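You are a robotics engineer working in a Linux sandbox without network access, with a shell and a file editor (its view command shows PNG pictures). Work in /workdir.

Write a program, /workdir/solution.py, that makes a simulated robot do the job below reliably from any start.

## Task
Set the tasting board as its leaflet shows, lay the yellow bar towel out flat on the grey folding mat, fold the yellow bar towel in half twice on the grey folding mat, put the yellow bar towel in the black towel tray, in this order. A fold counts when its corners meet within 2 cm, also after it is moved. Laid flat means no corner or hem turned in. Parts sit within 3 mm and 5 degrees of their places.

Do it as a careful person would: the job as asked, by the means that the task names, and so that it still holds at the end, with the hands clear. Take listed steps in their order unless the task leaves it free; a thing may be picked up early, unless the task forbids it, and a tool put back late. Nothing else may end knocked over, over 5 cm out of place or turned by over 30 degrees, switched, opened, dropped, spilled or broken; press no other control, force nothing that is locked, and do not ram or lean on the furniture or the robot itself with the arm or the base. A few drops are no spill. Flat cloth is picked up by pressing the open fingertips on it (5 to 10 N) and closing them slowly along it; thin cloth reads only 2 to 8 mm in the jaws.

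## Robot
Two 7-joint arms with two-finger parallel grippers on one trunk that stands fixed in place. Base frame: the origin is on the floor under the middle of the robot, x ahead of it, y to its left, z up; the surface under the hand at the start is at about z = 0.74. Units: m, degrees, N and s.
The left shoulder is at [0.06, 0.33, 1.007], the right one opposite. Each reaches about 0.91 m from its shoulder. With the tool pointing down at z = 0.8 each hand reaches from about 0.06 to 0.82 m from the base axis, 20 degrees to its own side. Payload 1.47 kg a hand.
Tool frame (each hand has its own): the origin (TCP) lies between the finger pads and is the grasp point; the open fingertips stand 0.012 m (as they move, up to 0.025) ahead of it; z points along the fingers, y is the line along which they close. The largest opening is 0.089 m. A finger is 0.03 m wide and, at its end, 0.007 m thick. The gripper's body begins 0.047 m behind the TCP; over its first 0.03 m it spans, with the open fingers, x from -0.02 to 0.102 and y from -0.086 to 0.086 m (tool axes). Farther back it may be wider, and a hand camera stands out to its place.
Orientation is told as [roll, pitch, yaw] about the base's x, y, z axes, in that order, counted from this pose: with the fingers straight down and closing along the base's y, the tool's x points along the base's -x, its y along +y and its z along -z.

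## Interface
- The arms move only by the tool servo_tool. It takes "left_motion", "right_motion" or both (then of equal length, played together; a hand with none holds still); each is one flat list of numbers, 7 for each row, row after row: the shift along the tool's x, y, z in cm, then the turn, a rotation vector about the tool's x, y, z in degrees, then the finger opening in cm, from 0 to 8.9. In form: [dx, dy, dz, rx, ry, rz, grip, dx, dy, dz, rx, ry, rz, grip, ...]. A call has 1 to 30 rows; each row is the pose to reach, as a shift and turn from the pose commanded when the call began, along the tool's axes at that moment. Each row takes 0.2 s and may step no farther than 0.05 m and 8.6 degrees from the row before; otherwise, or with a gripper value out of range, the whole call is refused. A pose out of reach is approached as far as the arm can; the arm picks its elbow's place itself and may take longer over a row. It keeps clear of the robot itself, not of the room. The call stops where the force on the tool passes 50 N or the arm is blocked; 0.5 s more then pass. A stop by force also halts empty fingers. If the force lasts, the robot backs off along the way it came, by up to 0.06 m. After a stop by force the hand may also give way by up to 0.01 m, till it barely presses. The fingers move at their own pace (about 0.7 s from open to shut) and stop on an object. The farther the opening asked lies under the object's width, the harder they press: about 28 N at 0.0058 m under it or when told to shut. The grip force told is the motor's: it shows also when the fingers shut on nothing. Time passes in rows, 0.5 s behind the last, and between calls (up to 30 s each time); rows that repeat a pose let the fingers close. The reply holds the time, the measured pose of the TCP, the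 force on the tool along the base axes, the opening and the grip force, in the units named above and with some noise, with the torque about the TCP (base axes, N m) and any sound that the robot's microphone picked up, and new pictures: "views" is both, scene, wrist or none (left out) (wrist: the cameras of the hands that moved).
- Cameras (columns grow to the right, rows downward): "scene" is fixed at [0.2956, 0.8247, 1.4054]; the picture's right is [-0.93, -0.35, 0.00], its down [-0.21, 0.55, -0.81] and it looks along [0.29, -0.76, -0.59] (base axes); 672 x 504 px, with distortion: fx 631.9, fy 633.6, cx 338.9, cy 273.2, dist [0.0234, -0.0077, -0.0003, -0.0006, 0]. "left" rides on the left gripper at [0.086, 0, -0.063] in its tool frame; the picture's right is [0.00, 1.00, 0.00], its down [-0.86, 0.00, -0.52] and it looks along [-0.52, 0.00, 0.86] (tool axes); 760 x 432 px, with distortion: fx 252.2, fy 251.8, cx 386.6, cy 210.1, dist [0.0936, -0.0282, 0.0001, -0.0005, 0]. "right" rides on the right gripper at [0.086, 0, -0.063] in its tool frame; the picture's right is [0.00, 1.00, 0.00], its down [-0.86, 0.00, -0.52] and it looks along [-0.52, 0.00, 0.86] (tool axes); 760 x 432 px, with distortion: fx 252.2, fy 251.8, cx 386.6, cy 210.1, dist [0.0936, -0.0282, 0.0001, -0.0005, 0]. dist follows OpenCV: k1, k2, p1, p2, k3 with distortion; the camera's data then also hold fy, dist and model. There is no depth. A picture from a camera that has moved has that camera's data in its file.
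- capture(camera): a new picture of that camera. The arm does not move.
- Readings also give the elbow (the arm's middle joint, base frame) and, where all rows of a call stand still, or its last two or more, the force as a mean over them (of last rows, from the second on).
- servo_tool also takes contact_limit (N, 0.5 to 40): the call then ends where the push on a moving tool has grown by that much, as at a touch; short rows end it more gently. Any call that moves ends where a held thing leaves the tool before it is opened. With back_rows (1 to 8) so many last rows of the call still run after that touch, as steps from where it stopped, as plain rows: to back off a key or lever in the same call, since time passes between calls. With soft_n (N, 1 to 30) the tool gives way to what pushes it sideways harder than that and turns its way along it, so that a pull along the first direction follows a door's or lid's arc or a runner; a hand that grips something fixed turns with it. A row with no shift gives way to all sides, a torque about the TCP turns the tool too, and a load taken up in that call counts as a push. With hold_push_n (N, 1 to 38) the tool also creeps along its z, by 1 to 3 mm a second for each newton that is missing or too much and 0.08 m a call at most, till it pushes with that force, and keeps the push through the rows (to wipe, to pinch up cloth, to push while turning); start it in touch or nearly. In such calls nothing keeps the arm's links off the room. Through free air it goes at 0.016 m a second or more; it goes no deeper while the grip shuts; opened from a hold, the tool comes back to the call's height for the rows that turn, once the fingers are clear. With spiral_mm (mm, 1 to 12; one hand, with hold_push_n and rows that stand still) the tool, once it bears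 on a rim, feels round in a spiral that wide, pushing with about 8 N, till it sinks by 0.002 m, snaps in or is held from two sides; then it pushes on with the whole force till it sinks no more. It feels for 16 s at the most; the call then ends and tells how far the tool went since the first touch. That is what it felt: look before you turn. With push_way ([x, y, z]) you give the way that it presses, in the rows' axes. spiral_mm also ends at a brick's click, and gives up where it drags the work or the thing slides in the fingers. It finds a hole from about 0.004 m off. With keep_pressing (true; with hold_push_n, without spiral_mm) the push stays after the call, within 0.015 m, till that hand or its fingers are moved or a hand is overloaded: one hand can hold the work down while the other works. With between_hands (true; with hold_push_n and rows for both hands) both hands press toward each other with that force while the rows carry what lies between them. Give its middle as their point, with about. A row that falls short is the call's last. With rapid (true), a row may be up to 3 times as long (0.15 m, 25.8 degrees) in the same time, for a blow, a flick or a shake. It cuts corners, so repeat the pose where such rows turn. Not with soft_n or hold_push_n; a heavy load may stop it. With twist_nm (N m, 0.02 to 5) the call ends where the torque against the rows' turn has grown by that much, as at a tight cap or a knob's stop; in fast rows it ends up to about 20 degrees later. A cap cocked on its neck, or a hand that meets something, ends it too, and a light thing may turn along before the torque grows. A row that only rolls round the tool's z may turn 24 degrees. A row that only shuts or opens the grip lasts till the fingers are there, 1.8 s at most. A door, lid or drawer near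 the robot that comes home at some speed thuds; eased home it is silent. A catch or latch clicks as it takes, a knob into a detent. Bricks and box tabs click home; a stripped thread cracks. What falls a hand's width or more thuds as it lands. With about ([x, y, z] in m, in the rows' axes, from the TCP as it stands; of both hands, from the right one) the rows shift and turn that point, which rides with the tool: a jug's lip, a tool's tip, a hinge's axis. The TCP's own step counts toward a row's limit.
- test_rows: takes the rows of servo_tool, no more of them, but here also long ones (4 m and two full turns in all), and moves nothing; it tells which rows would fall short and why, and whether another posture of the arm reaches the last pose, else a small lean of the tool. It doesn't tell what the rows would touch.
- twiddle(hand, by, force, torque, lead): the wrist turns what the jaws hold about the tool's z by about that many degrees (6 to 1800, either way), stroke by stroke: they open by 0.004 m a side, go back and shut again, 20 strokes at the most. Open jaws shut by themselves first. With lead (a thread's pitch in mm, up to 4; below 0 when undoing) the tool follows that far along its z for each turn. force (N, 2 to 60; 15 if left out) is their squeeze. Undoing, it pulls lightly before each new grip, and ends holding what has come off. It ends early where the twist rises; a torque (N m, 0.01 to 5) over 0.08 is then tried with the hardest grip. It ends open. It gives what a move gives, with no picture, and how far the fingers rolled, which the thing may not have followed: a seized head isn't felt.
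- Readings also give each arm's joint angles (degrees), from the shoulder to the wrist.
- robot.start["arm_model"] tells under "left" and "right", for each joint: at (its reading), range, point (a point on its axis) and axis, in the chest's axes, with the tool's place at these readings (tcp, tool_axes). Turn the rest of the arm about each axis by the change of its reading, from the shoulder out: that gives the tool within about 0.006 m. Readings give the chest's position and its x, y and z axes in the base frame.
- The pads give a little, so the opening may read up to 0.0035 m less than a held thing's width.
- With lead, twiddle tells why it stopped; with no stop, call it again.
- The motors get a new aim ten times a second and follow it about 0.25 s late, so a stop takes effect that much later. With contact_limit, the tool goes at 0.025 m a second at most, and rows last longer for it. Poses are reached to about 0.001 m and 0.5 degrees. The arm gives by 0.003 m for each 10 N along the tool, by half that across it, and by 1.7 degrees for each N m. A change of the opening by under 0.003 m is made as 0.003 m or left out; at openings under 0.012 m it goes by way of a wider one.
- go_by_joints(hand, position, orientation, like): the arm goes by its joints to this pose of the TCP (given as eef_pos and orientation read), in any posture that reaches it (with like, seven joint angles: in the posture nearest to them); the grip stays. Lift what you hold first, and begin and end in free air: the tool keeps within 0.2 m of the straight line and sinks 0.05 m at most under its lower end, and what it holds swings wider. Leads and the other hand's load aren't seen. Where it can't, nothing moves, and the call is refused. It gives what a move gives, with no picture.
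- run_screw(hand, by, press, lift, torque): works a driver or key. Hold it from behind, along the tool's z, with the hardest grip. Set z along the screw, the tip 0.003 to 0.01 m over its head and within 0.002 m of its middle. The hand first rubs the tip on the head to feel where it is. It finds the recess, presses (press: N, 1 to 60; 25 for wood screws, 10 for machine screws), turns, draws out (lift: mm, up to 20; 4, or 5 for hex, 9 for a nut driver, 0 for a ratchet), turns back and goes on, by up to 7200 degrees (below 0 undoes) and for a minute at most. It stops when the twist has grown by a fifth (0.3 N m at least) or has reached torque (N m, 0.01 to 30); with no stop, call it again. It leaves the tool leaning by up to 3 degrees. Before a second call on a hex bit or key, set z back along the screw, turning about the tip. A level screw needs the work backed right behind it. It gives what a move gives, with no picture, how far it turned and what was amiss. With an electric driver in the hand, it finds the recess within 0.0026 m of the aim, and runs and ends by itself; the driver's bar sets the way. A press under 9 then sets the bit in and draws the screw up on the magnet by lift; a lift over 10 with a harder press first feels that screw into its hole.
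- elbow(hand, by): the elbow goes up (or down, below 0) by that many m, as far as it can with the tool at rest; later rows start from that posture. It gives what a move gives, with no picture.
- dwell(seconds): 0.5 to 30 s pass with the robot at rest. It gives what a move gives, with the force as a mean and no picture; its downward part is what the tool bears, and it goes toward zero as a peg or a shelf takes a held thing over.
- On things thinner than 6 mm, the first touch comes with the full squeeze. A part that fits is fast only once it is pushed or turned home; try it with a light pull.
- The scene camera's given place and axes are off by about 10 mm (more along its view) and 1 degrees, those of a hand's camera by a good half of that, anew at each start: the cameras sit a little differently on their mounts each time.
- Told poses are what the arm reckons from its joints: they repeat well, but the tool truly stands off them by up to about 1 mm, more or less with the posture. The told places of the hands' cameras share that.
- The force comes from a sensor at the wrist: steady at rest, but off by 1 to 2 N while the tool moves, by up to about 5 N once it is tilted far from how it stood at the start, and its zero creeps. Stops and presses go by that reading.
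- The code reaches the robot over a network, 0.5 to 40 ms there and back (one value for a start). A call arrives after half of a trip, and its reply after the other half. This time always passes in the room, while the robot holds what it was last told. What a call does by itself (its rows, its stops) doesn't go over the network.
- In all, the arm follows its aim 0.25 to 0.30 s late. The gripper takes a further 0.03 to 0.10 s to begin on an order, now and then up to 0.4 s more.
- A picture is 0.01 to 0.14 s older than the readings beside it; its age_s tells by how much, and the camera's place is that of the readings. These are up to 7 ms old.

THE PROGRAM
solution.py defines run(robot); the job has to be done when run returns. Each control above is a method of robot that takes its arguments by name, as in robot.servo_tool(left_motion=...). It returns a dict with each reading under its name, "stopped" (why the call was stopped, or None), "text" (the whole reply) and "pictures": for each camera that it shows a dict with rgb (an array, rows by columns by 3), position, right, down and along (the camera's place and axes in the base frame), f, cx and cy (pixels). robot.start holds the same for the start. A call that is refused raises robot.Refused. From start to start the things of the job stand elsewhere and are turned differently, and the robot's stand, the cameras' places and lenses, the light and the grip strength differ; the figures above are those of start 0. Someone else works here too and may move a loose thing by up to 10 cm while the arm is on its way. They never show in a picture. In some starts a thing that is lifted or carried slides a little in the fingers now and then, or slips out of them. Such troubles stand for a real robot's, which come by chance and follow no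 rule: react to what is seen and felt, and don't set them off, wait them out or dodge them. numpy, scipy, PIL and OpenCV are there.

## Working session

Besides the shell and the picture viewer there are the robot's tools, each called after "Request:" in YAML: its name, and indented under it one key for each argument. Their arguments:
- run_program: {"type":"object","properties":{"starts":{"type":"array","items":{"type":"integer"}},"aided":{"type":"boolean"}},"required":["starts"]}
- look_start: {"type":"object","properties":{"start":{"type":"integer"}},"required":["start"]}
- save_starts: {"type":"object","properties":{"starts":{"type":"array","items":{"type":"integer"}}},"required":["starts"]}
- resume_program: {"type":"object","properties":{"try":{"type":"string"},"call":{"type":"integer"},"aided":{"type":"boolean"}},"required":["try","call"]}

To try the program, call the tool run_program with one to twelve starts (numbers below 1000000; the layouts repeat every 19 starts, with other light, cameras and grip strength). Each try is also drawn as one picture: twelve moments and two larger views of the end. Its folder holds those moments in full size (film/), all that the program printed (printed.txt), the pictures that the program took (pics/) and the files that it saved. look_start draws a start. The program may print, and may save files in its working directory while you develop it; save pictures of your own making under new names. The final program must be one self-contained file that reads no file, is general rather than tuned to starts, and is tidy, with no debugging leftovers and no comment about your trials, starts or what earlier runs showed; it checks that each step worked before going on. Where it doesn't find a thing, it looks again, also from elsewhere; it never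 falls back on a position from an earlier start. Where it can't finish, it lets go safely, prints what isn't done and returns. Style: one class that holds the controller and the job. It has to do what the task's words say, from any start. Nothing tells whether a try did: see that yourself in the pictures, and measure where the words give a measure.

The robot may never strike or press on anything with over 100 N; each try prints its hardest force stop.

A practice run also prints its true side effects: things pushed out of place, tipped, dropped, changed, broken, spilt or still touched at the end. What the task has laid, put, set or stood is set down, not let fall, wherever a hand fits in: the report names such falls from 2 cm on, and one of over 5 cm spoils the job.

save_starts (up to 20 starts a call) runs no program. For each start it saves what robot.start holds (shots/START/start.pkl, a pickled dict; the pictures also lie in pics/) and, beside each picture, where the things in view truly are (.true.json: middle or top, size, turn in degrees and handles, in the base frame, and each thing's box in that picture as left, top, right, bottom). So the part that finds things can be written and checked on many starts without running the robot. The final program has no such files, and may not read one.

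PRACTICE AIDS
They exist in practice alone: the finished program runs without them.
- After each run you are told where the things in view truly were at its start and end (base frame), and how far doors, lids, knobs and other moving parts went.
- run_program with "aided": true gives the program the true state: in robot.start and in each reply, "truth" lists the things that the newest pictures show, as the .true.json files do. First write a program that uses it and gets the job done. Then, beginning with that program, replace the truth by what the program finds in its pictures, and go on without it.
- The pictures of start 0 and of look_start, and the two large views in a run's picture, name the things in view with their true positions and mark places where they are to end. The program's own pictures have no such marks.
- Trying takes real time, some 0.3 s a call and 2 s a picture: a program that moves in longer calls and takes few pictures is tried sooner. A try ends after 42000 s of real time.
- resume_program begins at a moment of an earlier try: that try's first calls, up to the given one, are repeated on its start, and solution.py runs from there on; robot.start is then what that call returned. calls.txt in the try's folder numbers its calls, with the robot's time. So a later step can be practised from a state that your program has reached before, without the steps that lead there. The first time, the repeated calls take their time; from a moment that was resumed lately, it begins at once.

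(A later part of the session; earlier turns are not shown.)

```bash
cd /workdir && wc -l src/*.py && cat src/70_fold.py && cat src/90_run.py
```

```text
  146 src/00_head.py
  118 src/10_things.py
  128 src/20_arms.py
  256 src/30_see.py
  345 src/40_board.py
  166 src/50_cloth.py
  317 src/60_towel.py
  183 src/70_fold.py
   12 src/90_run.py
 1671 total

    # ------------------------------------------------------------------ folding and stowing

    def fold_lengthwise(self, chart):
        """Lift the towel's long middle line at both ends, and draw the hanging halves down together."""
        def station(hand, back, up):
            return aim((FOLD_X + 0.01 + back, self.towel_place()[1] + SIDE[hand] * gap / 2), 0.766 + up, 90 * SIDE[hand])

        corners = self.quad(chart)
        ends = {LEFT: corners[:2], RIGHT: corners[2:]}
        middles = {hand: (one['tip'] + other['tip']) / 2 for hand, (one, other) in ends.items()}
        way = heading(middles[LEFT] - middles[RIGHT])

        def spots():
            return {hand: (middles[hand] - 0.022 * SIDE[hand] * unit(way), way - 90 + 90 * SIDE[hand]) for hand in HANDS}

        self.hover(spots(), OPEN)
        for hand in HANDS:
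            close = self.see_close(hand)
            middles[hand] = np.mean([self.end(close, corner, BREADTH / 2) for corner in ends[hand]], 0)
        self.note('middles', middles)
        if self.gather(spots(), 0.05, 6) < 0.0016:
            self.release(dict.fromkeys(HANDS))
            raise Mishap('the middle of the towel is missed')
        gap = norm(self.told[LEFT][:2] - self.told[RIGHT][:2])
        self.sweep({hand: [self.shifted(hand, up=0.12), station(hand, 0.22, 0.146)] for hand in HANDS}, pace=0.02, rest=3)
        slope = (0.21, 0.136), (0.11, 0.09), (0.025, 0.03), (0, 0.005)
        self.sweep({hand: [station(hand, *knot) for knot in slope] for hand in HANDS}, pace=0.02, rest=1)
        self.release(dict.fromkeys(HANDS), 0.03)

    def squared(self, chart, corner, reach=None):
        """A corner of the folded towel, made exact from its edges. With reach, so much of the fold gives its heading."""
        fold = self.edge(chart, beside(corner, 0.05, 0, 0)[:2], corner['short'])
        turn = 0
        if reach:
            turn = wrap(heading(self.edge(chart, beside(corner, reach, 0, 0)[:2], corner['short']) - fold) - corner['long'])
        long, short = corner['long'] + turn, corner['long'] + turn + 90 * np.sign(wrap(corner['short'] - corner['long']))
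        hem = self.edge(chart, beside(corner, 0, 0.06, 0)[:2], long)
        return {'tip': fold + (hem - fold) @ unit(long) * unit(long), 'long': long, 'short': short}

    def lift_end(self, hand, corner, plies):
        """Pinch the fold near a corner, and raise it so that the hems hang down beside the fingers.

        One fingertip pins the cloth, and the other sweeps the fold up to it. Returns the corner as it was found.
        """
        def fingers(width, up):
            roll = np.degrees(np.arcsin(thick / (max(width, 0.013) + 0.007)))
            pin = beside(corner, 0.03 - 0.015 * cos, depth, 0.015 * sin + thick + up)
            pose = tipped(pin, yaw, roll * unit(corner['short']) - lean * unit(corner['long']), width)
            way = matrix(pose)[:3, 1]
            return pose - (*way * np.sign(way[:2] @ unit(corner['short'])) * width / 2, 0, 0, 0)

        depth, lean, thick, least, top = PINCH[plies]
        span, (cos, sin) = depth + 0.012, unit(lean)
        easy = easy_yaw(hand, corner['tip'])
        yaw = easy + wrap(corner['long'] + 180 - easy)
        for _ in range(3):
            if not self.travel({**REST, hand: fingers(span, 0.08)}, grip=span):
                raise Mishap('a hand does not reach the towel')
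            before, corner = corner, self.squared(self.see_close(hand, 0.002 * plies), corner)
            self.note('K', before['tip'] * 1000, corner['tip'] * 1000, corner['long'])
            self.go(hand, fingers(span, 0.025))
            self.feel(hand, fingers(span, -0.02), 2)
            up = self.told[hand][2] - fingers(span, 0)[2]
            widths = span, span, *np.linspace(span, 0.013, int(span / 0.006)), 0, 0, 0
            self.play({hand: [(fingers(width, up), width) for width in widths]}, hold_push_n=6)
            self.go(hand, self.shifted(hand, up=0.008), rest=1)
            self.note('lifter', up * 1000, self.width(hand) * 1000)
            if self.width(hand) > least:
                self.go(hand, *(tipped(beside(corner, *point), yaw, -lean * unit(corner['long']))
                                for *point, lean in ((0.04, 0.045, 0.06, 30), (0.055, 0.06, top, 40))), pace=0.012, rest=2)
                return corner
            self.play({hand: [(fingers(width, up), width) for width in widths[:1:-1]]})
            self.go(hand, self.shifted(hand, up=0.06), pace=0.02)
        raise Mishap('not all layers of the towel are caught')

    def take_end(self, hand, corner, plies):
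        """Take an end of the folded towel by its faces, while the other hand holds it up."""
        def fingers(depth, up):
            return clasping(hand, beside(corner, 0.025, 0.06, up) + depth * inward, inward, vec(0, 0, 1))

        other = LEFT if hand == RIGHT else RIGHT
        corner = self.lift_end(other, corner, plies)
        inward = vec(*unit(corner['long'] + wrap(corner['short'] - corner['long']) / 3), 0)
        entry = PINCH[plies][-1] - 0.03
        self.travel({hand: fingers(-0.04, entry + 0.04)}, grip=0.06)
        self.reading = self.robot.elbow(hand=hand, by=0.3)
        views = [self.look(hand)]
        self.go(hand, fingers(-0.04, entry), rest=2)
        views.append(self.look(hand))
        self.go(hand, fingers(0.018, entry), pace=0.012, rest=2)
        views.append(self.look(hand))
        low = self.lowest(views, plies) - beside(corner, 0.025, 0.06, 0)
        self.note('low', (low @ inward) * 1000, low[2] * 1000)
        comb = np.linspace((0.018, entry), vec(low @ inward, low[2]) + CLASP, 8)
        widths = 0.05, 0.04, 0.035, 0.03, 0.026, 0.023, 0.02, 0.02
        self.play({hand: [(fingers(*point), width) for point, width in zip(comb, widths)]})
        self.work_fingers({hand: None}, (0.02, 0.013, 0, 0, 0))
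        self.note('clasp', self.width(hand) * 1000)
        self.look(hand)
        if not self.holds(hand):
            raise Mishap('the hems of the towel are missed')
        self.work_fingers({other: None}, (0, 0.013, 0.025, 0.03))
        back = unit(corner['long'])
        self.go(other, self.shifted(other, 0.02 * back, 0.025), self.shifted(other, 0.09 * back, 0.1), pace=0.02)
        self.travel({other: REST[other]})
        self.reading = self.robot.elbow(hand=other, by=0.3)
        return opposite(corner)

    def lay_end(self, hand, corner, floor, first, swing):
        """Draw the hanging hems down till the folded corner lies at its place, and stroke them over flat."""
        slope = (0.176, 0.18, first), (0.116, 0.13, first), (0.066, 0.08, (first + swing) / 2), (0.022, 0.04, swing)
        self.sweep({hand: [hanging(hand, corner, CLASP[0] + along, floor + up, turn) for along, up, turn in slope]}, pace=0.015, rest=2)
        down = hanging(hand, corner, CLASP[0] - 0.002, floor + 0.02, swing)
        if not self.sweep({hand: [down]}, pace=0.008, rest=2):
            raise Mishap('the towel has slipped out')
        self.look(hand)
        out, way = vec(*-unit(corner['long']), 0), matrix(down)[:3, 1]
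        way *= np.sign(way @ out)
        stroke = (0, 0), (0.013, 0.01), (0.02, 0.02), (0.02, 0.03), (0.02, 0.04), (0.02, 0.05)
        self.play({hand: [(down + (*out * shift - way * width / 2, 0, 0, 0), width) for width, shift in stroke]})
        self.go(hand, self.shifted(hand, 0.02 * out[:2], 0.08), pace=0.015)

    def fold_across(self, chart):
        """Take the right end of the halved towel, draw the left one clear of the board, and lay them together."""
        _, goal, _, corner = self.quad(chart)
        corner = self.take_end(RIGHT, self.squared(chart, corner, 0.3), 2)
        draw = max(goal['tip'][1] - min(self.board_end() - 0.14, self.mat[1, 3] + 0.08), 0.03)
        way = (0.05, 0.12, 30), (0.02, 0.16, LEAN2), (0.155 - draw, 0.19, LEAN2)
        if not self.sweep({RIGHT: [hanging(RIGHT, corner, *knot) for knot in way]}, pace=0.015, rest=2):
            raise Mishap('the towel has slipped out')
        near = goal['tip'] - draw * unit(corner['long'])
        self.travel({LEFT: aim(near + (-0.1, 0), 0.93, 180, (25, 0))}, grip=OPEN)
        close = self.see_close(LEFT, 0.008)
        goal = {**goal, 'tip': self.tip(close, near, diagonal(goal), 0.07)}
        hem = [self.edge(close, beside(goal, 0, across, 0)[:2], goal['long']) for across in (0.02, 0.11)]
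        short = heading(hem[1] - hem[0])
        self.note('goal', goal['tip'] * 1000, short)
        goal = {'tip': beside(goal, -BEYOND, 0.002, 0)[:2], 'long': short + 90, 'short': short}
        self.travel({LEFT: REST[LEFT]})
        self.lay_end(RIGHT, goal, 0, -LEAN2, SWING2)

    def stow(self, chart):
        """Take the folded towel by its hems, carry it over the board and lay it down in the tray."""
        flip = FLIP
        def place():
            along = 90 + wrap(heading(self.tray[:2, 1]) - 90, 180)
            middle = {'tip': self.tray[:2, 3], 'long': along if flip else along - 180, 'short': along + 90}
            return {**middle, 'tip': beside(middle, -0.097, -BREADTH / 4, 0)[:2]}

        corner = self.take_end(LEFT, self.squared(chart, self.quad(chart)[0], 0.15), 4)
        way = (0.05, 0.13, 25), (0.08, 0.2, LEAN), (0.08, 0.3, LEAN)
        self.sweep({LEFT: [hanging(LEFT, corner, *knot) for knot in way]}, pace=0.015)
        if not self.sweep({LEFT: [hanging(LEFT, place(), 0.2, 0.3, LEAN * (-1) ** flip)]}, pace=0.02, rest=3):
            raise Mishap('the towel has slipped out')
        before = self.tray[:2, 3]
        self.note('tray seen', self.see_tray([self.look(LEFT)]), before * 1000, self.tray[:2, 3] * 1000)
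        self.sweep({LEFT: [hanging(LEFT, place(), 0.212, 0.21, LEAN * (-1) ** flip)]}, pace=0.015, rest=4)
        self.lay_end(LEFT, place(), 0.004, LEAN, SWING)

    def prepare(self):
        self.make_room()
        for shift in (0, 0.1, -0.1):
            if self.see_tray([self.look_down(LEFT, self.mat[:2, 3] + (0.25, 0.45 + shift))]):
                break
        self.calibrate_right()

    def do_towel(self):
        chart = self.lay_out()
        self.fold_lengthwise(chart)
        chart = self.see_towel(vec(FOLD_X + 0.07, self.towel_place()[1]), 0.006)
        self.note('FOLD1', self.misfit(chart, BREADTH / 2, LENGTH) * 1000)
        self.fold_across(chart)
        chart = self.see_towel(vec(FOLD_X + 0.07, self.mat[1, 3] - 0.05), 0.01)
        self.note('FOLD2', self.misfit(chart, BREADTH / 2, LENGTH / 2) * 1000)
        self.stow(chart)
        chart = self.chart(self.look_down(LEFT, self.tray[:2, 3], 1.0), 0.014)
        self.note('TRAY', self.misfit(chart, BREADTH / 2, LENGTH / 2) * 1000)
        self.travel(REST)

    def lowest(self, views, plies):
        raise Mishap('no')

    def run(self):
        try:
            self.travel({RIGHT: REST[RIGHT]})
            self.set_board()
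            self.prepare()
            self.do_towel()
        except RuntimeError as error:
            print('Not done:', error)


def run(robot):
    Job(robot).run()
```

```bash
cd /workdir && cat src/00_head.py src/10_things.py src/20_arms.py
```

```text
"""Set the tasting board, then lay out, fold and stow the bar towel."""
import itertools

import cv2
import numpy as np
from numpy.linalg import norm
from scipy import ndimage
from scipy.spatial.transform import Rotation

LEFT, RIGHT = 'left', 'right'
HANDS = (LEFT, RIGHT)
SIDE = {LEFT: 1, RIGHT: -1}
SHOULDER = {hand: np.array([0.06, 0.33 * SIDE[hand]]) for hand in HANDS}
TABLE = 0.74
OPEN = 0.089
REACH = 0.705   # How far from its shoulder a hand works on the table.
PLAY = 0.017    # How much wider than a part the fingers open to pass it.


Mishap = RuntimeError


def vec(*values):
    return np.array(values, float)


def unit(heading):
    return vec(np.cos(np.radians(heading)), np.sin(np.radians(heading)))


def heading(v):
    return float(np.degrees(np.arctan2(v[1], v[0])))


def wrap(angle, period=360):
    return (angle + period / 2) % period - period / 2


def diagonal(corner):
    """The heading from a corner of the towel into the cloth."""
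    return corner['long'] + wrap(corner['short'] - corner['long']) / 2


def ramp(x, zero, one):
    return np.clip((x - zero) / (one - zero), 0, 1)


def frame(xy, yaw=0.0, z=TABLE):
    """4 x 4 pose of an upright thing."""
    pose = np.eye(4)
    pose[:3, :3] = Rotation.from_euler('z', yaw, degrees=True).as_matrix()
    pose[:3, 3] = xy[0], xy[1], z
    return pose


def carry(pose, points):
    return np.asarray(points) @ pose[:3, :3].T + pose[:3, 3]


def circle(radius, z, x=0.0, y=0.0):
    turn = np.linspace(0, 2 * np.pi, 33)
    return np.stack([x + radius * np.cos(turn), y + radius * np.sin(turn), np.full(33, z)], 1)


def rectangle(half_x, half_y, z, x=0.0, y=0.0):
    return np.array([(x + i * half_x, y + j * half_y, z)
                     for i, j in ((1, 1), (-1, 1), (-1, -1), (1, -1), (1, 1))])


def block(half_x, half_y, foot, top, x=0.0, y=0.0):
    return np.vstack([rectangle(half_x, half_y, z, x, y)[:4] for z in (foot, top)])


def lathe(*profile, every=1):
    return np.vstack([circle(radius, z)[:-1:every] for radius, z in profile])


def aim(xy, z, yaw, lean=(0, 0)):
    """A hand's pose: place, turn about the vertical, and the way (degrees) that the fingers lean."""
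    return vec(xy[0], xy[1], z, yaw, *lean)


def matrix(pose):
    turn = Rotation.from_rotvec([pose[5], -pose[4], 0], degrees=True) * Rotation.from_euler('z', pose[3], degrees=True)
    tool = np.eye(4)
    tool[:3, :3], tool[:3, 3] = turn.as_matrix() * (-1, 1, -1), pose[:3]
    return tool


def unmatrix(tool, near):
    """The hand's pose for a 4 x 4 tool pose, with the yaw nearest to the given one."""
    lean = unit(heading(tool[:2, 2])) * np.degrees(np.arccos(np.clip(-tool[2, 2], -1, 1)))
    upright = Rotation.from_rotvec([-lean[1], lean[0], 0], degrees=True).apply(-tool[:3, 0])
    return aim(tool[:2, 3], tool[2, 3], near + wrap(heading(upright) - near), lean)


REST = {hand: aim((0.3, 0.45 * SIDE[hand]), 1.05, 200 * SIDE[hand]) for hand in HANDS}


def easy_yaw(hand, xy):
    """The middle of the wrist's range over this place; it turns 170 degrees to either side."""
    return heading(vec(*xy[:2]) - SHOULDER[hand]) + 180 * SIDE[hand]


def tip_length(width):
    return float(np.interp(width, *FINGERTIP))


def beside(corner, along, across, up):
    """A point by its distances from a corner of the towel: along the long edge, across, and over the table."""
    return vec(*corner['tip'] + along * unit(corner['long']) + across * unit(corner['short']), TABLE + up)


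def tipped(point, yaw, lean, width=0):
    """The hand's pose that has the middle between its fingertips at a point."""
    return aim(point, point[2], yaw, lean) - (*matrix(aim((0, 0), 0, yaw, lean))[:3, 2] * tip_length(width), 0, 0, 0)


def clasping(hand, point, inward, fold):
    """The hand's pose that holds cloth by its faces, given the ways from the hem inward and to the folded edge.

    The fingers come in aslant from the side of the fold.
    """
    cos, sin = unit(35)
    x, z = -cos * fold - sin * inward, cos * inward - sin * fold
    tool = np.eye(4)
    tool[:3] = np.c_[x, np.cross(z, x), z, point - z * tip_length(0)]
    return unmatrix(tool, easy_yaw(hand, point))


def hanging(hand, corner, along, up, swing):
    """The hand's pose that holds the hems over the place of an open corner, swung by some degrees toward the cloth.

    As long as the cloth hangs, its middle is under the fingers.
    """
    cos, sin = unit(swing)
    across = np.interp(up, (0.04, 0.12), (CLASP[1], BREADTH / 4))
    return clasping(hand, beside(corner, along, across, up), vec(*sin * unit(corner['long']), -cos),
                    vec(*unit(corner['short']), 0))


def opposite(corner):
    """The other corner at the same end of the folded towel."""
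    return {'tip': beside(corner, 0, BREADTH / 2, 0)[:2], 'long': corner['long'], 'short': corner['short'] + 180}


def spots(colour, weight, points):
    """A clue to a thing: this colour is seen at these points of it (or not, with a weight below 0)."""
    return colour, weight, np.array(list(points), float)


def grid(xs, ys, *zs):
    return itertools.product(xs, ys, zs)


def border(half_x, half_y, z):
    """Points along the sides of a rectangle."""
    shares = np.linspace(-0.9, 0.9, 15)
    return [*grid((-half_x, half_x), shares * half_y, z), *grid(shares * half_x, (-half_y, half_y), z)]


# How far the fingertips stand ahead of the tool's origin, by opening.
FINGERTIP = (0, 0.02, 0.03, 0.04, 0.05, 0.07, OPEN), (0.0245, 0.0255, 0.0254, 0.0246, 0.0233, 0.019, 0.0125)
# Hue, its spread, and the least saturation.
HUES = {'orange': (14, 8, 0.38), 'green': (133, 33, 0.2), 'purple': (277, 24, 0.25), 'wood': (38, 16, 0.2)}
PARTS_AREA = (0.12, 0.84), (-0.30, 0.64)

MAT = {
    'solids': [], 'lines': [rectangle(0.17, 0.245, 0)], 'step': 0.01, 'turns': range(-45, 46, 3),
    'area': ((0.1, 0.8), (-0.65, 0.35)), 'cell': 0.005,
    'clues': [spots('blue', -1, border(0.162, 0.237, 0)), spots('blue', 1, border(0.178, 0.253, 0))]}
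TRAY = {
    'solids': [], 'lines': [rectangle(0.1, 0.135, 0.025)], 'step': 0.01, 'turns': range(-90, 90, 4),
    'area': ((0.3, 1.0), (-0.1, 0.7)), 'cell': 0.005,
    'clues': [spots('dark', 0.5, border(0.088, 0.123, 0.012)), spots('blue', -1, border(0.092, 0.127, 0.02)),
              spots('blue', 0.7, border(0.112, 0.147, 0.012))]}

# The board's x runs toward the shaker's end and its y toward the signs' slots.
COLUMNS = {'orange': -0.0885, 'green': -0.0225, 'purple': 0.0435}
CUP_ROW, SIGN_ROW, SHAKER_SEAT = -0.0188, 0.0362, (0.1055, 0.0273)
BOARD = {
    'solids': [], 'step': 0.005, 'turns': range(0, 180, 5), 'area': PARTS_AREA, 'cell': 0.0025,
    'lines': [line for x in COLUMNS.values() for line in (
        circle(0.022, 0.019, x, CUP_ROW), circle(0.0256, 0.019, x, CUP_ROW),
        rectangle(0.0187, 0.0089, 0.019, x, SIGN_ROW))]
    + [circle(0.0143, 0.024, *SHAKER_SEAT), circle(0.0183, 0.024, *SHAKER_SEAT),
       rectangle(0.105, 0.016, 0.019, -0.0225, 0.0365),
       np.c_[[-0.1275, -0.1275, 0.1275, 0.1275], [0.02, -0.0525, -0.0525, 0.0525], [0.011] * 4]],
    'clues': [spots('wood', 1, grid(np.arange(-0.12, 0.121, 0.01), np.arange(-0.045, 0.046, 0.01), 0.015)),
              spots('wood', -0.7, grid(np.arange(-0.12, 0.121, 0.01), (-0.065, 0.065), 0.015)),
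              spots('wood', -0.3, grid((-0.14, 0.14), np.arange(-0.045, 0.046, 0.01), 0.015))]}
# A part's origin is the middle of its foot. hold: how high on it the fingertips come.
# floor: the height of its seat over the table; rim: the seat's depth.
# clues find it standing, body in any pose. waists: heights at which it is taken
# when it lies, with its width there; depth: how far the fingertips then pass its axis.
SIGN = {
    'solids': [block(0.0178, 0.0079, 0, 0.016), block(0.0118, 0.0038, 0.016, 0.054),
               block(0.0248, 0.0039, 0.054, 0.08)],
    'lines': [rectangle(0.0248, 0.0039, 0.08), rectangle(0.0178, 0.0079, 0.016)],
    'step': 0.0025, 'turns': range(0, 180, 10), 'area': PARTS_AREA, 'cell': 0.0025,
    'height': 0.08, 'width': 0.008, 'hold': 0.057, 'floor': 0.009, 'rim': 0.01,
    'waists': [(0.067, 0.0496), (0.035, 0.0236), (0.008, 0.0356)], 'depth': 0.007,
    'clues': [spots('own', 0.35, grid(np.arange(-0.02, 0.021, 0.005), [0], 0.076)),
              spots('own', 0.35, grid(np.arange(-0.02, 0.021, 0.005), [0], 0.058)),
              spots('own', 0.3, grid((-0.008, 0, 0.008), [0], 0.034)),
              spots('own', -0.3, grid((-0.023, 0.023), [0], 0.034)),
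              spots('own', -0.3, grid((-0.01, 0, 0.01), (-0.014, 0.014), 0.058))],
    'body': [spots('own', 0.4, grid((-0.021, -0.007, 0.007, 0.021), [0], 0.058, 0.076)),
             spots('own', 0.25, grid((-0.008, 0.008), [0], 0.022, 0.034, 0.046)),
             spots('own', 0.35, block(0.014, 0.004, 0.004, 0.012)),
             spots('own', -0.3, grid((-0.02, 0.02), [0], 0.025, 0.035, 0.045)),
             spots('own', -0.15, grid((-0.012, 0.012), [0], -0.007, 0.086)),
             spots('own', -0.15, grid((-0.03, 0.03), [0], 0.008, 0.067)),
             spots('own', -0.2, grid((-0.008, 0.008), (-0.014, 0.014), 0.03, 0.07))]}
CUP = {
    'solids': [lathe((0.0197, 0), (0.0197, 0.009)), lathe((0.0197, 0.009), (0.0252, 0.02), (0.026, 0.052))],
    'lines': [circle(0.0231, 0.052)], 'step': 0.003, 'turns': [0], 'area': PARTS_AREA, 'cell': 0.0025,
    'height': 0.052, 'width': 0.052, 'hold': 0.037, 'floor': 0.012, 'rim': 0.007,
    'waists': [(0.032, 0.05), (0.015, 0.047)], 'depth': 0.016,
    'clues': [spots('own', 0.7, circle(0.0245, 0.052)), spots('own', 0.3, circle(0.021, 0.025)),
              spots('white', 0.3, circle(0.016, 0.052)), spots('own', -0.6, circle(0.012, 0.052))],
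    'body': [spots('own', 0.9, lathe((0.017, 0.003), (0.021, 0.018), (0.022, 0.034), (0.0245, 0.049), every=4)),
             spots('own', -0.6, lathe((0.012, -0.006), (0.026, 0), (0.03, 0.025), (0.031, 0.054), every=4)),
             spots('white', 0.15, lathe((0.013, 0.05), every=4)), spots('own', -0.15, lathe((0.013, 0.056), every=4))]}
SHAKER = {
    'solids': [lathe((0.0127, 0), (0.0132, 0.054), (0.0102, 0.058))],
    'lines': [circle(0.0102, 0.058)], 'step': 0.003, 'turns': [0], 'area': PARTS_AREA, 'cell': 0.0025,
    'height': 0.058, 'width': 0.026, 'hold': 0.034, 'floor': 0.012, 'rim': 0.012,
    'waists': [(0.034, 0.026), (0.015, 0.026)], 'depth': 0.012,
    'clues': [spots('white', 0.3, circle(0.005, 0.058)), spots('white', 0.3, circle(0.005, 0.02)),
              spots('edge', 0.6, circle(0.0105, 0.058)), spots('edge', -0.4, circle(0.003, 0.058)),
              spots('white', -0.2, circle(0.022, 0.058))],
    'body': [spots('pale', 1, lathe((0.009, 0.004), (0.009, 0.022), (0.009, 0.04), every=4)),
             spots('pale', -0.8, lathe((0.009, -0.006), (0.02, 0.004), (0.02, 0.022), (0.02, 0.04), every=4)),
             spots('pale', -0.2, lathe((0.011, 0.051), every=4)),
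             spots('edge', 0.3, lathe((0.011, 0.051), (0.009, 0.058), every=4))]}
# The leaflet's order of work: name -> shape, colour and place on the board.
PARTS = {**{f'{colour} sign': (SIGN, colour, (x, SIGN_ROW)) for colour, x in COLUMNS.items()},
         **{f'{colour} cup': (CUP, colour, (x, CUP_ROW)) for colour, x in COLUMNS.items()},
         'shaker': (SHAKER, 'white', SHAKER_SEAT)}



# The towel's stripes run along its long side.
LENGTH, BREADTH, PITCH = 0.41, 0.27, 0.0394
FOLD_X = 0.36           # How far ahead the first fold comes to lie, so that both hands can work at its ends.
LEAN, LEAN2, FLIP, SWING, SWING2, BEYOND = 10, 10, False, 25, 15, 0.009
PINCH = {2: (0.022, 30, 0, 0.0013, 0.155), 4: (0.036, 20, 0.006, 0.0024, 0.14)}
CLASP = 0.034, 0.055    # Where the folded towel is held by its faces: how far from the hems and from the fold.
TOWEL_AREA, CELL = ((0.1, 1.0), (-0.7, 0.6)), 0.002
# What lies around a corner of the towel: a map, its mean that counts as wrong and as right, and the lines
# whose greatest mean counts: from, to, and how far across the stripes, all from the end of the outermost stripe.
CORNER = [('stripe', 0.4, 0.9, 0.004, 0.03, [0]),
          ('stripe', 0.2, 0.7, 0.03, 0.06, [-0.003, 0.003]),
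          ('stripe', 0.3, 0.8, 0.007, 0.045, [PITCH - 0.002, PITCH + 0.002]),
          ('stripe', -0.8, 0.6, 0.01, 0.03, 2 * PITCH + vec(-0.005, 0, 0.005)),
          ('stripe', 0.5, 0.1, 0, 0.05, PITCH / 2 + vec(-0.004, 0.004)),
          ('stripe', 0.6, 0.15, 0.002, 0.04, [-0.011]),
          ('stripe', 0.6, 0.1, -0.009, -0.003, [0]),
          ('stripe', 0.6, 0.2, -0.02, -0.008, [PITCH]),
          ('stripe', 0.8, 0.45, 0.005, 0.05, np.arange(-0.052, -0.025, 0.004)),
          ('cloth', 0.4, 0.8, 0.004, 0.05, [-0.009]),
          ('cloth', -0.5, 0.8, 0.055, 0.085, [0]),
          ('cloth', 0.6, 0.9, 0.01, 0.07, [0.06])]
class Job:
    """The arms' controller, the eyes and the steps of the job. A step that fails raises RuntimeError."""

    def __init__(self, robot):
        self.robot = robot
        self.reading = robot.start
        self.grip = {hand: self.width(hand) for hand in HANDS}
        self.told = {hand: unmatrix(self.tool(hand), self.wrist_yaw(hand)) for hand in HANDS}
        self.mount = {hand: np.zeros(6) for hand in HANDS}
        self.dice = np.random.default_rng(0)
        self.board = self.mat = self.tray = None
        self.parts = {}
        self.held = None
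        self.laid_corners = []

    # ------------------------------------------------------------------ arms

    def tool(self, hand):
        tool = np.eye(4)
        turn = Rotation.from_euler('xyz', self.reading[hand + '_orientation'], degrees=True)
        tool[:3, :3], tool[:3, 3] = turn.as_matrix() * (-1, 1, -1), self.reading[hand + '_eef_pos']
        return tool

    def wrist_yaw(self, hand):
        """Roughly the hand's yaw, counted through whole turns as the last joint stands."""
        return easy_yaw(hand, self.reading[hand + '_eef_pos']) + SIDE[hand] * self.reading[hand + '_joint angles'][6]

    def pose(self, hand):
        return unmatrix(self.tool(hand), self.told[hand][3])

    def shifted(self, hand, xy=(0, 0), up=0.0):
        return self.told[hand] + (*xy, up, 0, 0, 0)

    def width(self, hand):
        return self.reading[hand + '_width']

    @staticmethod
    def rows(origin, steps):
        """The controller's rows for (pose, opening) steps."""
        rows = []
        for pose, width in steps:
            step = np.linalg.inv(matrix(origin)) @ matrix(pose)
            turn = Rotation.from_matrix(step[:3, :3]).as_rotvec(degrees=True)
            rows += [*step[:3, 3] * 100, *turn, np.clip(width * 100, 0, 8.9)]
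        return [float(number) for number in rows]

    def play(self, steps, **options):
        """Run each hand's steps, all hands together. Returns whether they ran to their end."""
        for first in range(0, min(map(len, steps.values())), 30):
            batch = {hand: steps[hand][first:first + 30] for hand in steps}
            motions = {hand + '_motion': self.rows(self.told[hand], batch[hand]) for hand in steps}
            self.reading = self.robot.servo_tool(**motions, **options)
            ended = self.reading['stopped'] or 'out of reach' in self.reading['text']
            for hand in steps:
                goal, self.grip[hand] = batch[hand][-1]
                self.told[hand][3] = min((pose for pose, _ in batch[hand][::-1]),
                                         key=lambda pose: norm(matrix(pose) - self.tool(hand)))[3]
                error = self.pose(hand) - goal
                self.told[hand] = goal + error * (1 if ended or options or norm(error[:3]) > 0.003 else 0.3)
            if ended:
                return False
        return True

    def steps(self, ways, pace=0.04, rest=0, ease=True):
        """Even steps from where the hands are through their waypoints, which they pass together."""
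        knots = {hand: np.array([self.told[hand], *way]) for hand, way in ways.items()}
        legs = np.diff(list(knots.values()), axis=1)
        cost = np.maximum(norm(legs[..., :3], axis=2) / pace, norm(legs[..., 3:], axis=2) / 7.5).max(0) + 1e-6
        marks = np.r_[0, np.cumsum(cost)]
        speed = np.ones(int(np.ceil(marks[-1])))
        if ease and len(speed) > 1:
            speed = np.r_[0.25, 0.6, speed[2:], 0.75, 0.45, 0.15]
        times = np.r_[np.cumsum(speed) / speed.sum(), np.ones(rest)] * marks[-1]
        return {hand: [(pose, self.grip[hand]) for pose in np.stack([np.interp(times, marks, k) for k in way.T], 1)]
                for hand, way in knots.items()}

    def move(self, ways, pace=0.04, rest=0, grip=None):
        if grip is not None:
            self.grip.update(dict.fromkeys(ways, grip))
        return self.play(self.steps(ways, pace, rest))

    def go(self, hand, *way, **options):
        return self.move({hand: way or [self.told[hand]]}, **options)

    def feel(self, hand, pose, force, pace=0.004):
        """Go toward a pose until something is touched. Returns whether it was."""
        self.play(self.steps({hand: [pose]}, pace, ease=False), contact_limit=force)
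        return bool(self.reading['stopped'])

    def reaches(self, hand, *way):
        """Whether the hand can follow this way from where it is."""
        steps = self.steps({hand: way}, ease=False)[hand]
        steps = steps[::-1][::len(steps) // 30 + 1][::-1]
        reply = self.robot.test_rows(**{hand + '_motion': self.rows(self.told[hand], steps)})
        return 'would fall short' not in reply['text']

    def travel(self, goals, clear=0.93, grip=None):
        """Rise to a height that is clear of everything, cross over, and come down on the goals."""
        def high(hand, pose):
            far = norm(pose[:2] - SHOULDER[hand]) > 0.66
            return pose if pose[2] >= clear else aim(pose, clear, pose[3], pose[4:] * far)

        if self.move({hand: [high(hand, self.told[hand]), high(hand, goal), goal] for hand, goal in goals.items()},
                     rest=1, grip=grip):
            return True
        if self.reading['stopped']:
            return False
        for hand, goal in goals.items():
            if norm(self.pose(hand) - goal) > 8 or norm(self.pose(hand)[:3] - goal[:3]) > 0.02:
                self.untangle(hand, goal[3])
                self.go(hand, high(hand, goal), goal, rest=1)
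        return all(norm(self.pose(hand)[:3] - goal[:3]) < 0.005 for hand, goal in goals.items())

    def untangle(self, hand, yaw):
        """Draw a hand that has fallen short toward its shoulder, and give its arm an easy posture."""
        way = heading(self.told[hand][:2] - SHOULDER[hand])
        xy = SHOULDER[hand] + 0.42 * unit(way)
        near = 0.8 * self.told[hand][:2] + 0.2 * xy
        self.go(hand, aim(near, max(self.told[hand][2], 0.9), self.told[hand][3]), aim(xy, 1.02, self.told[hand][3]))
        yaw = easy_yaw(hand, xy) + np.clip(yaw - easy_yaw(hand, xy), -150, 150)
        if self.pose(hand)[2] > 0.95:
            like = -way * SIDE[hand], -17, 0, 120, 0, 75, (yaw - easy_yaw(hand, xy)) * SIDE[hand]
            try:
                self.reading = self.robot.go_by_joints(hand=hand, position=[*map(float, xy), 1.02],
                                                       orientation=[0, 0, float(wrap(yaw))], like=list(map(float, like)))
            except self.robot.Refused:
                return
            self.told[hand] = unmatrix(self.tool(hand), self.wrist_yaw(hand))
```

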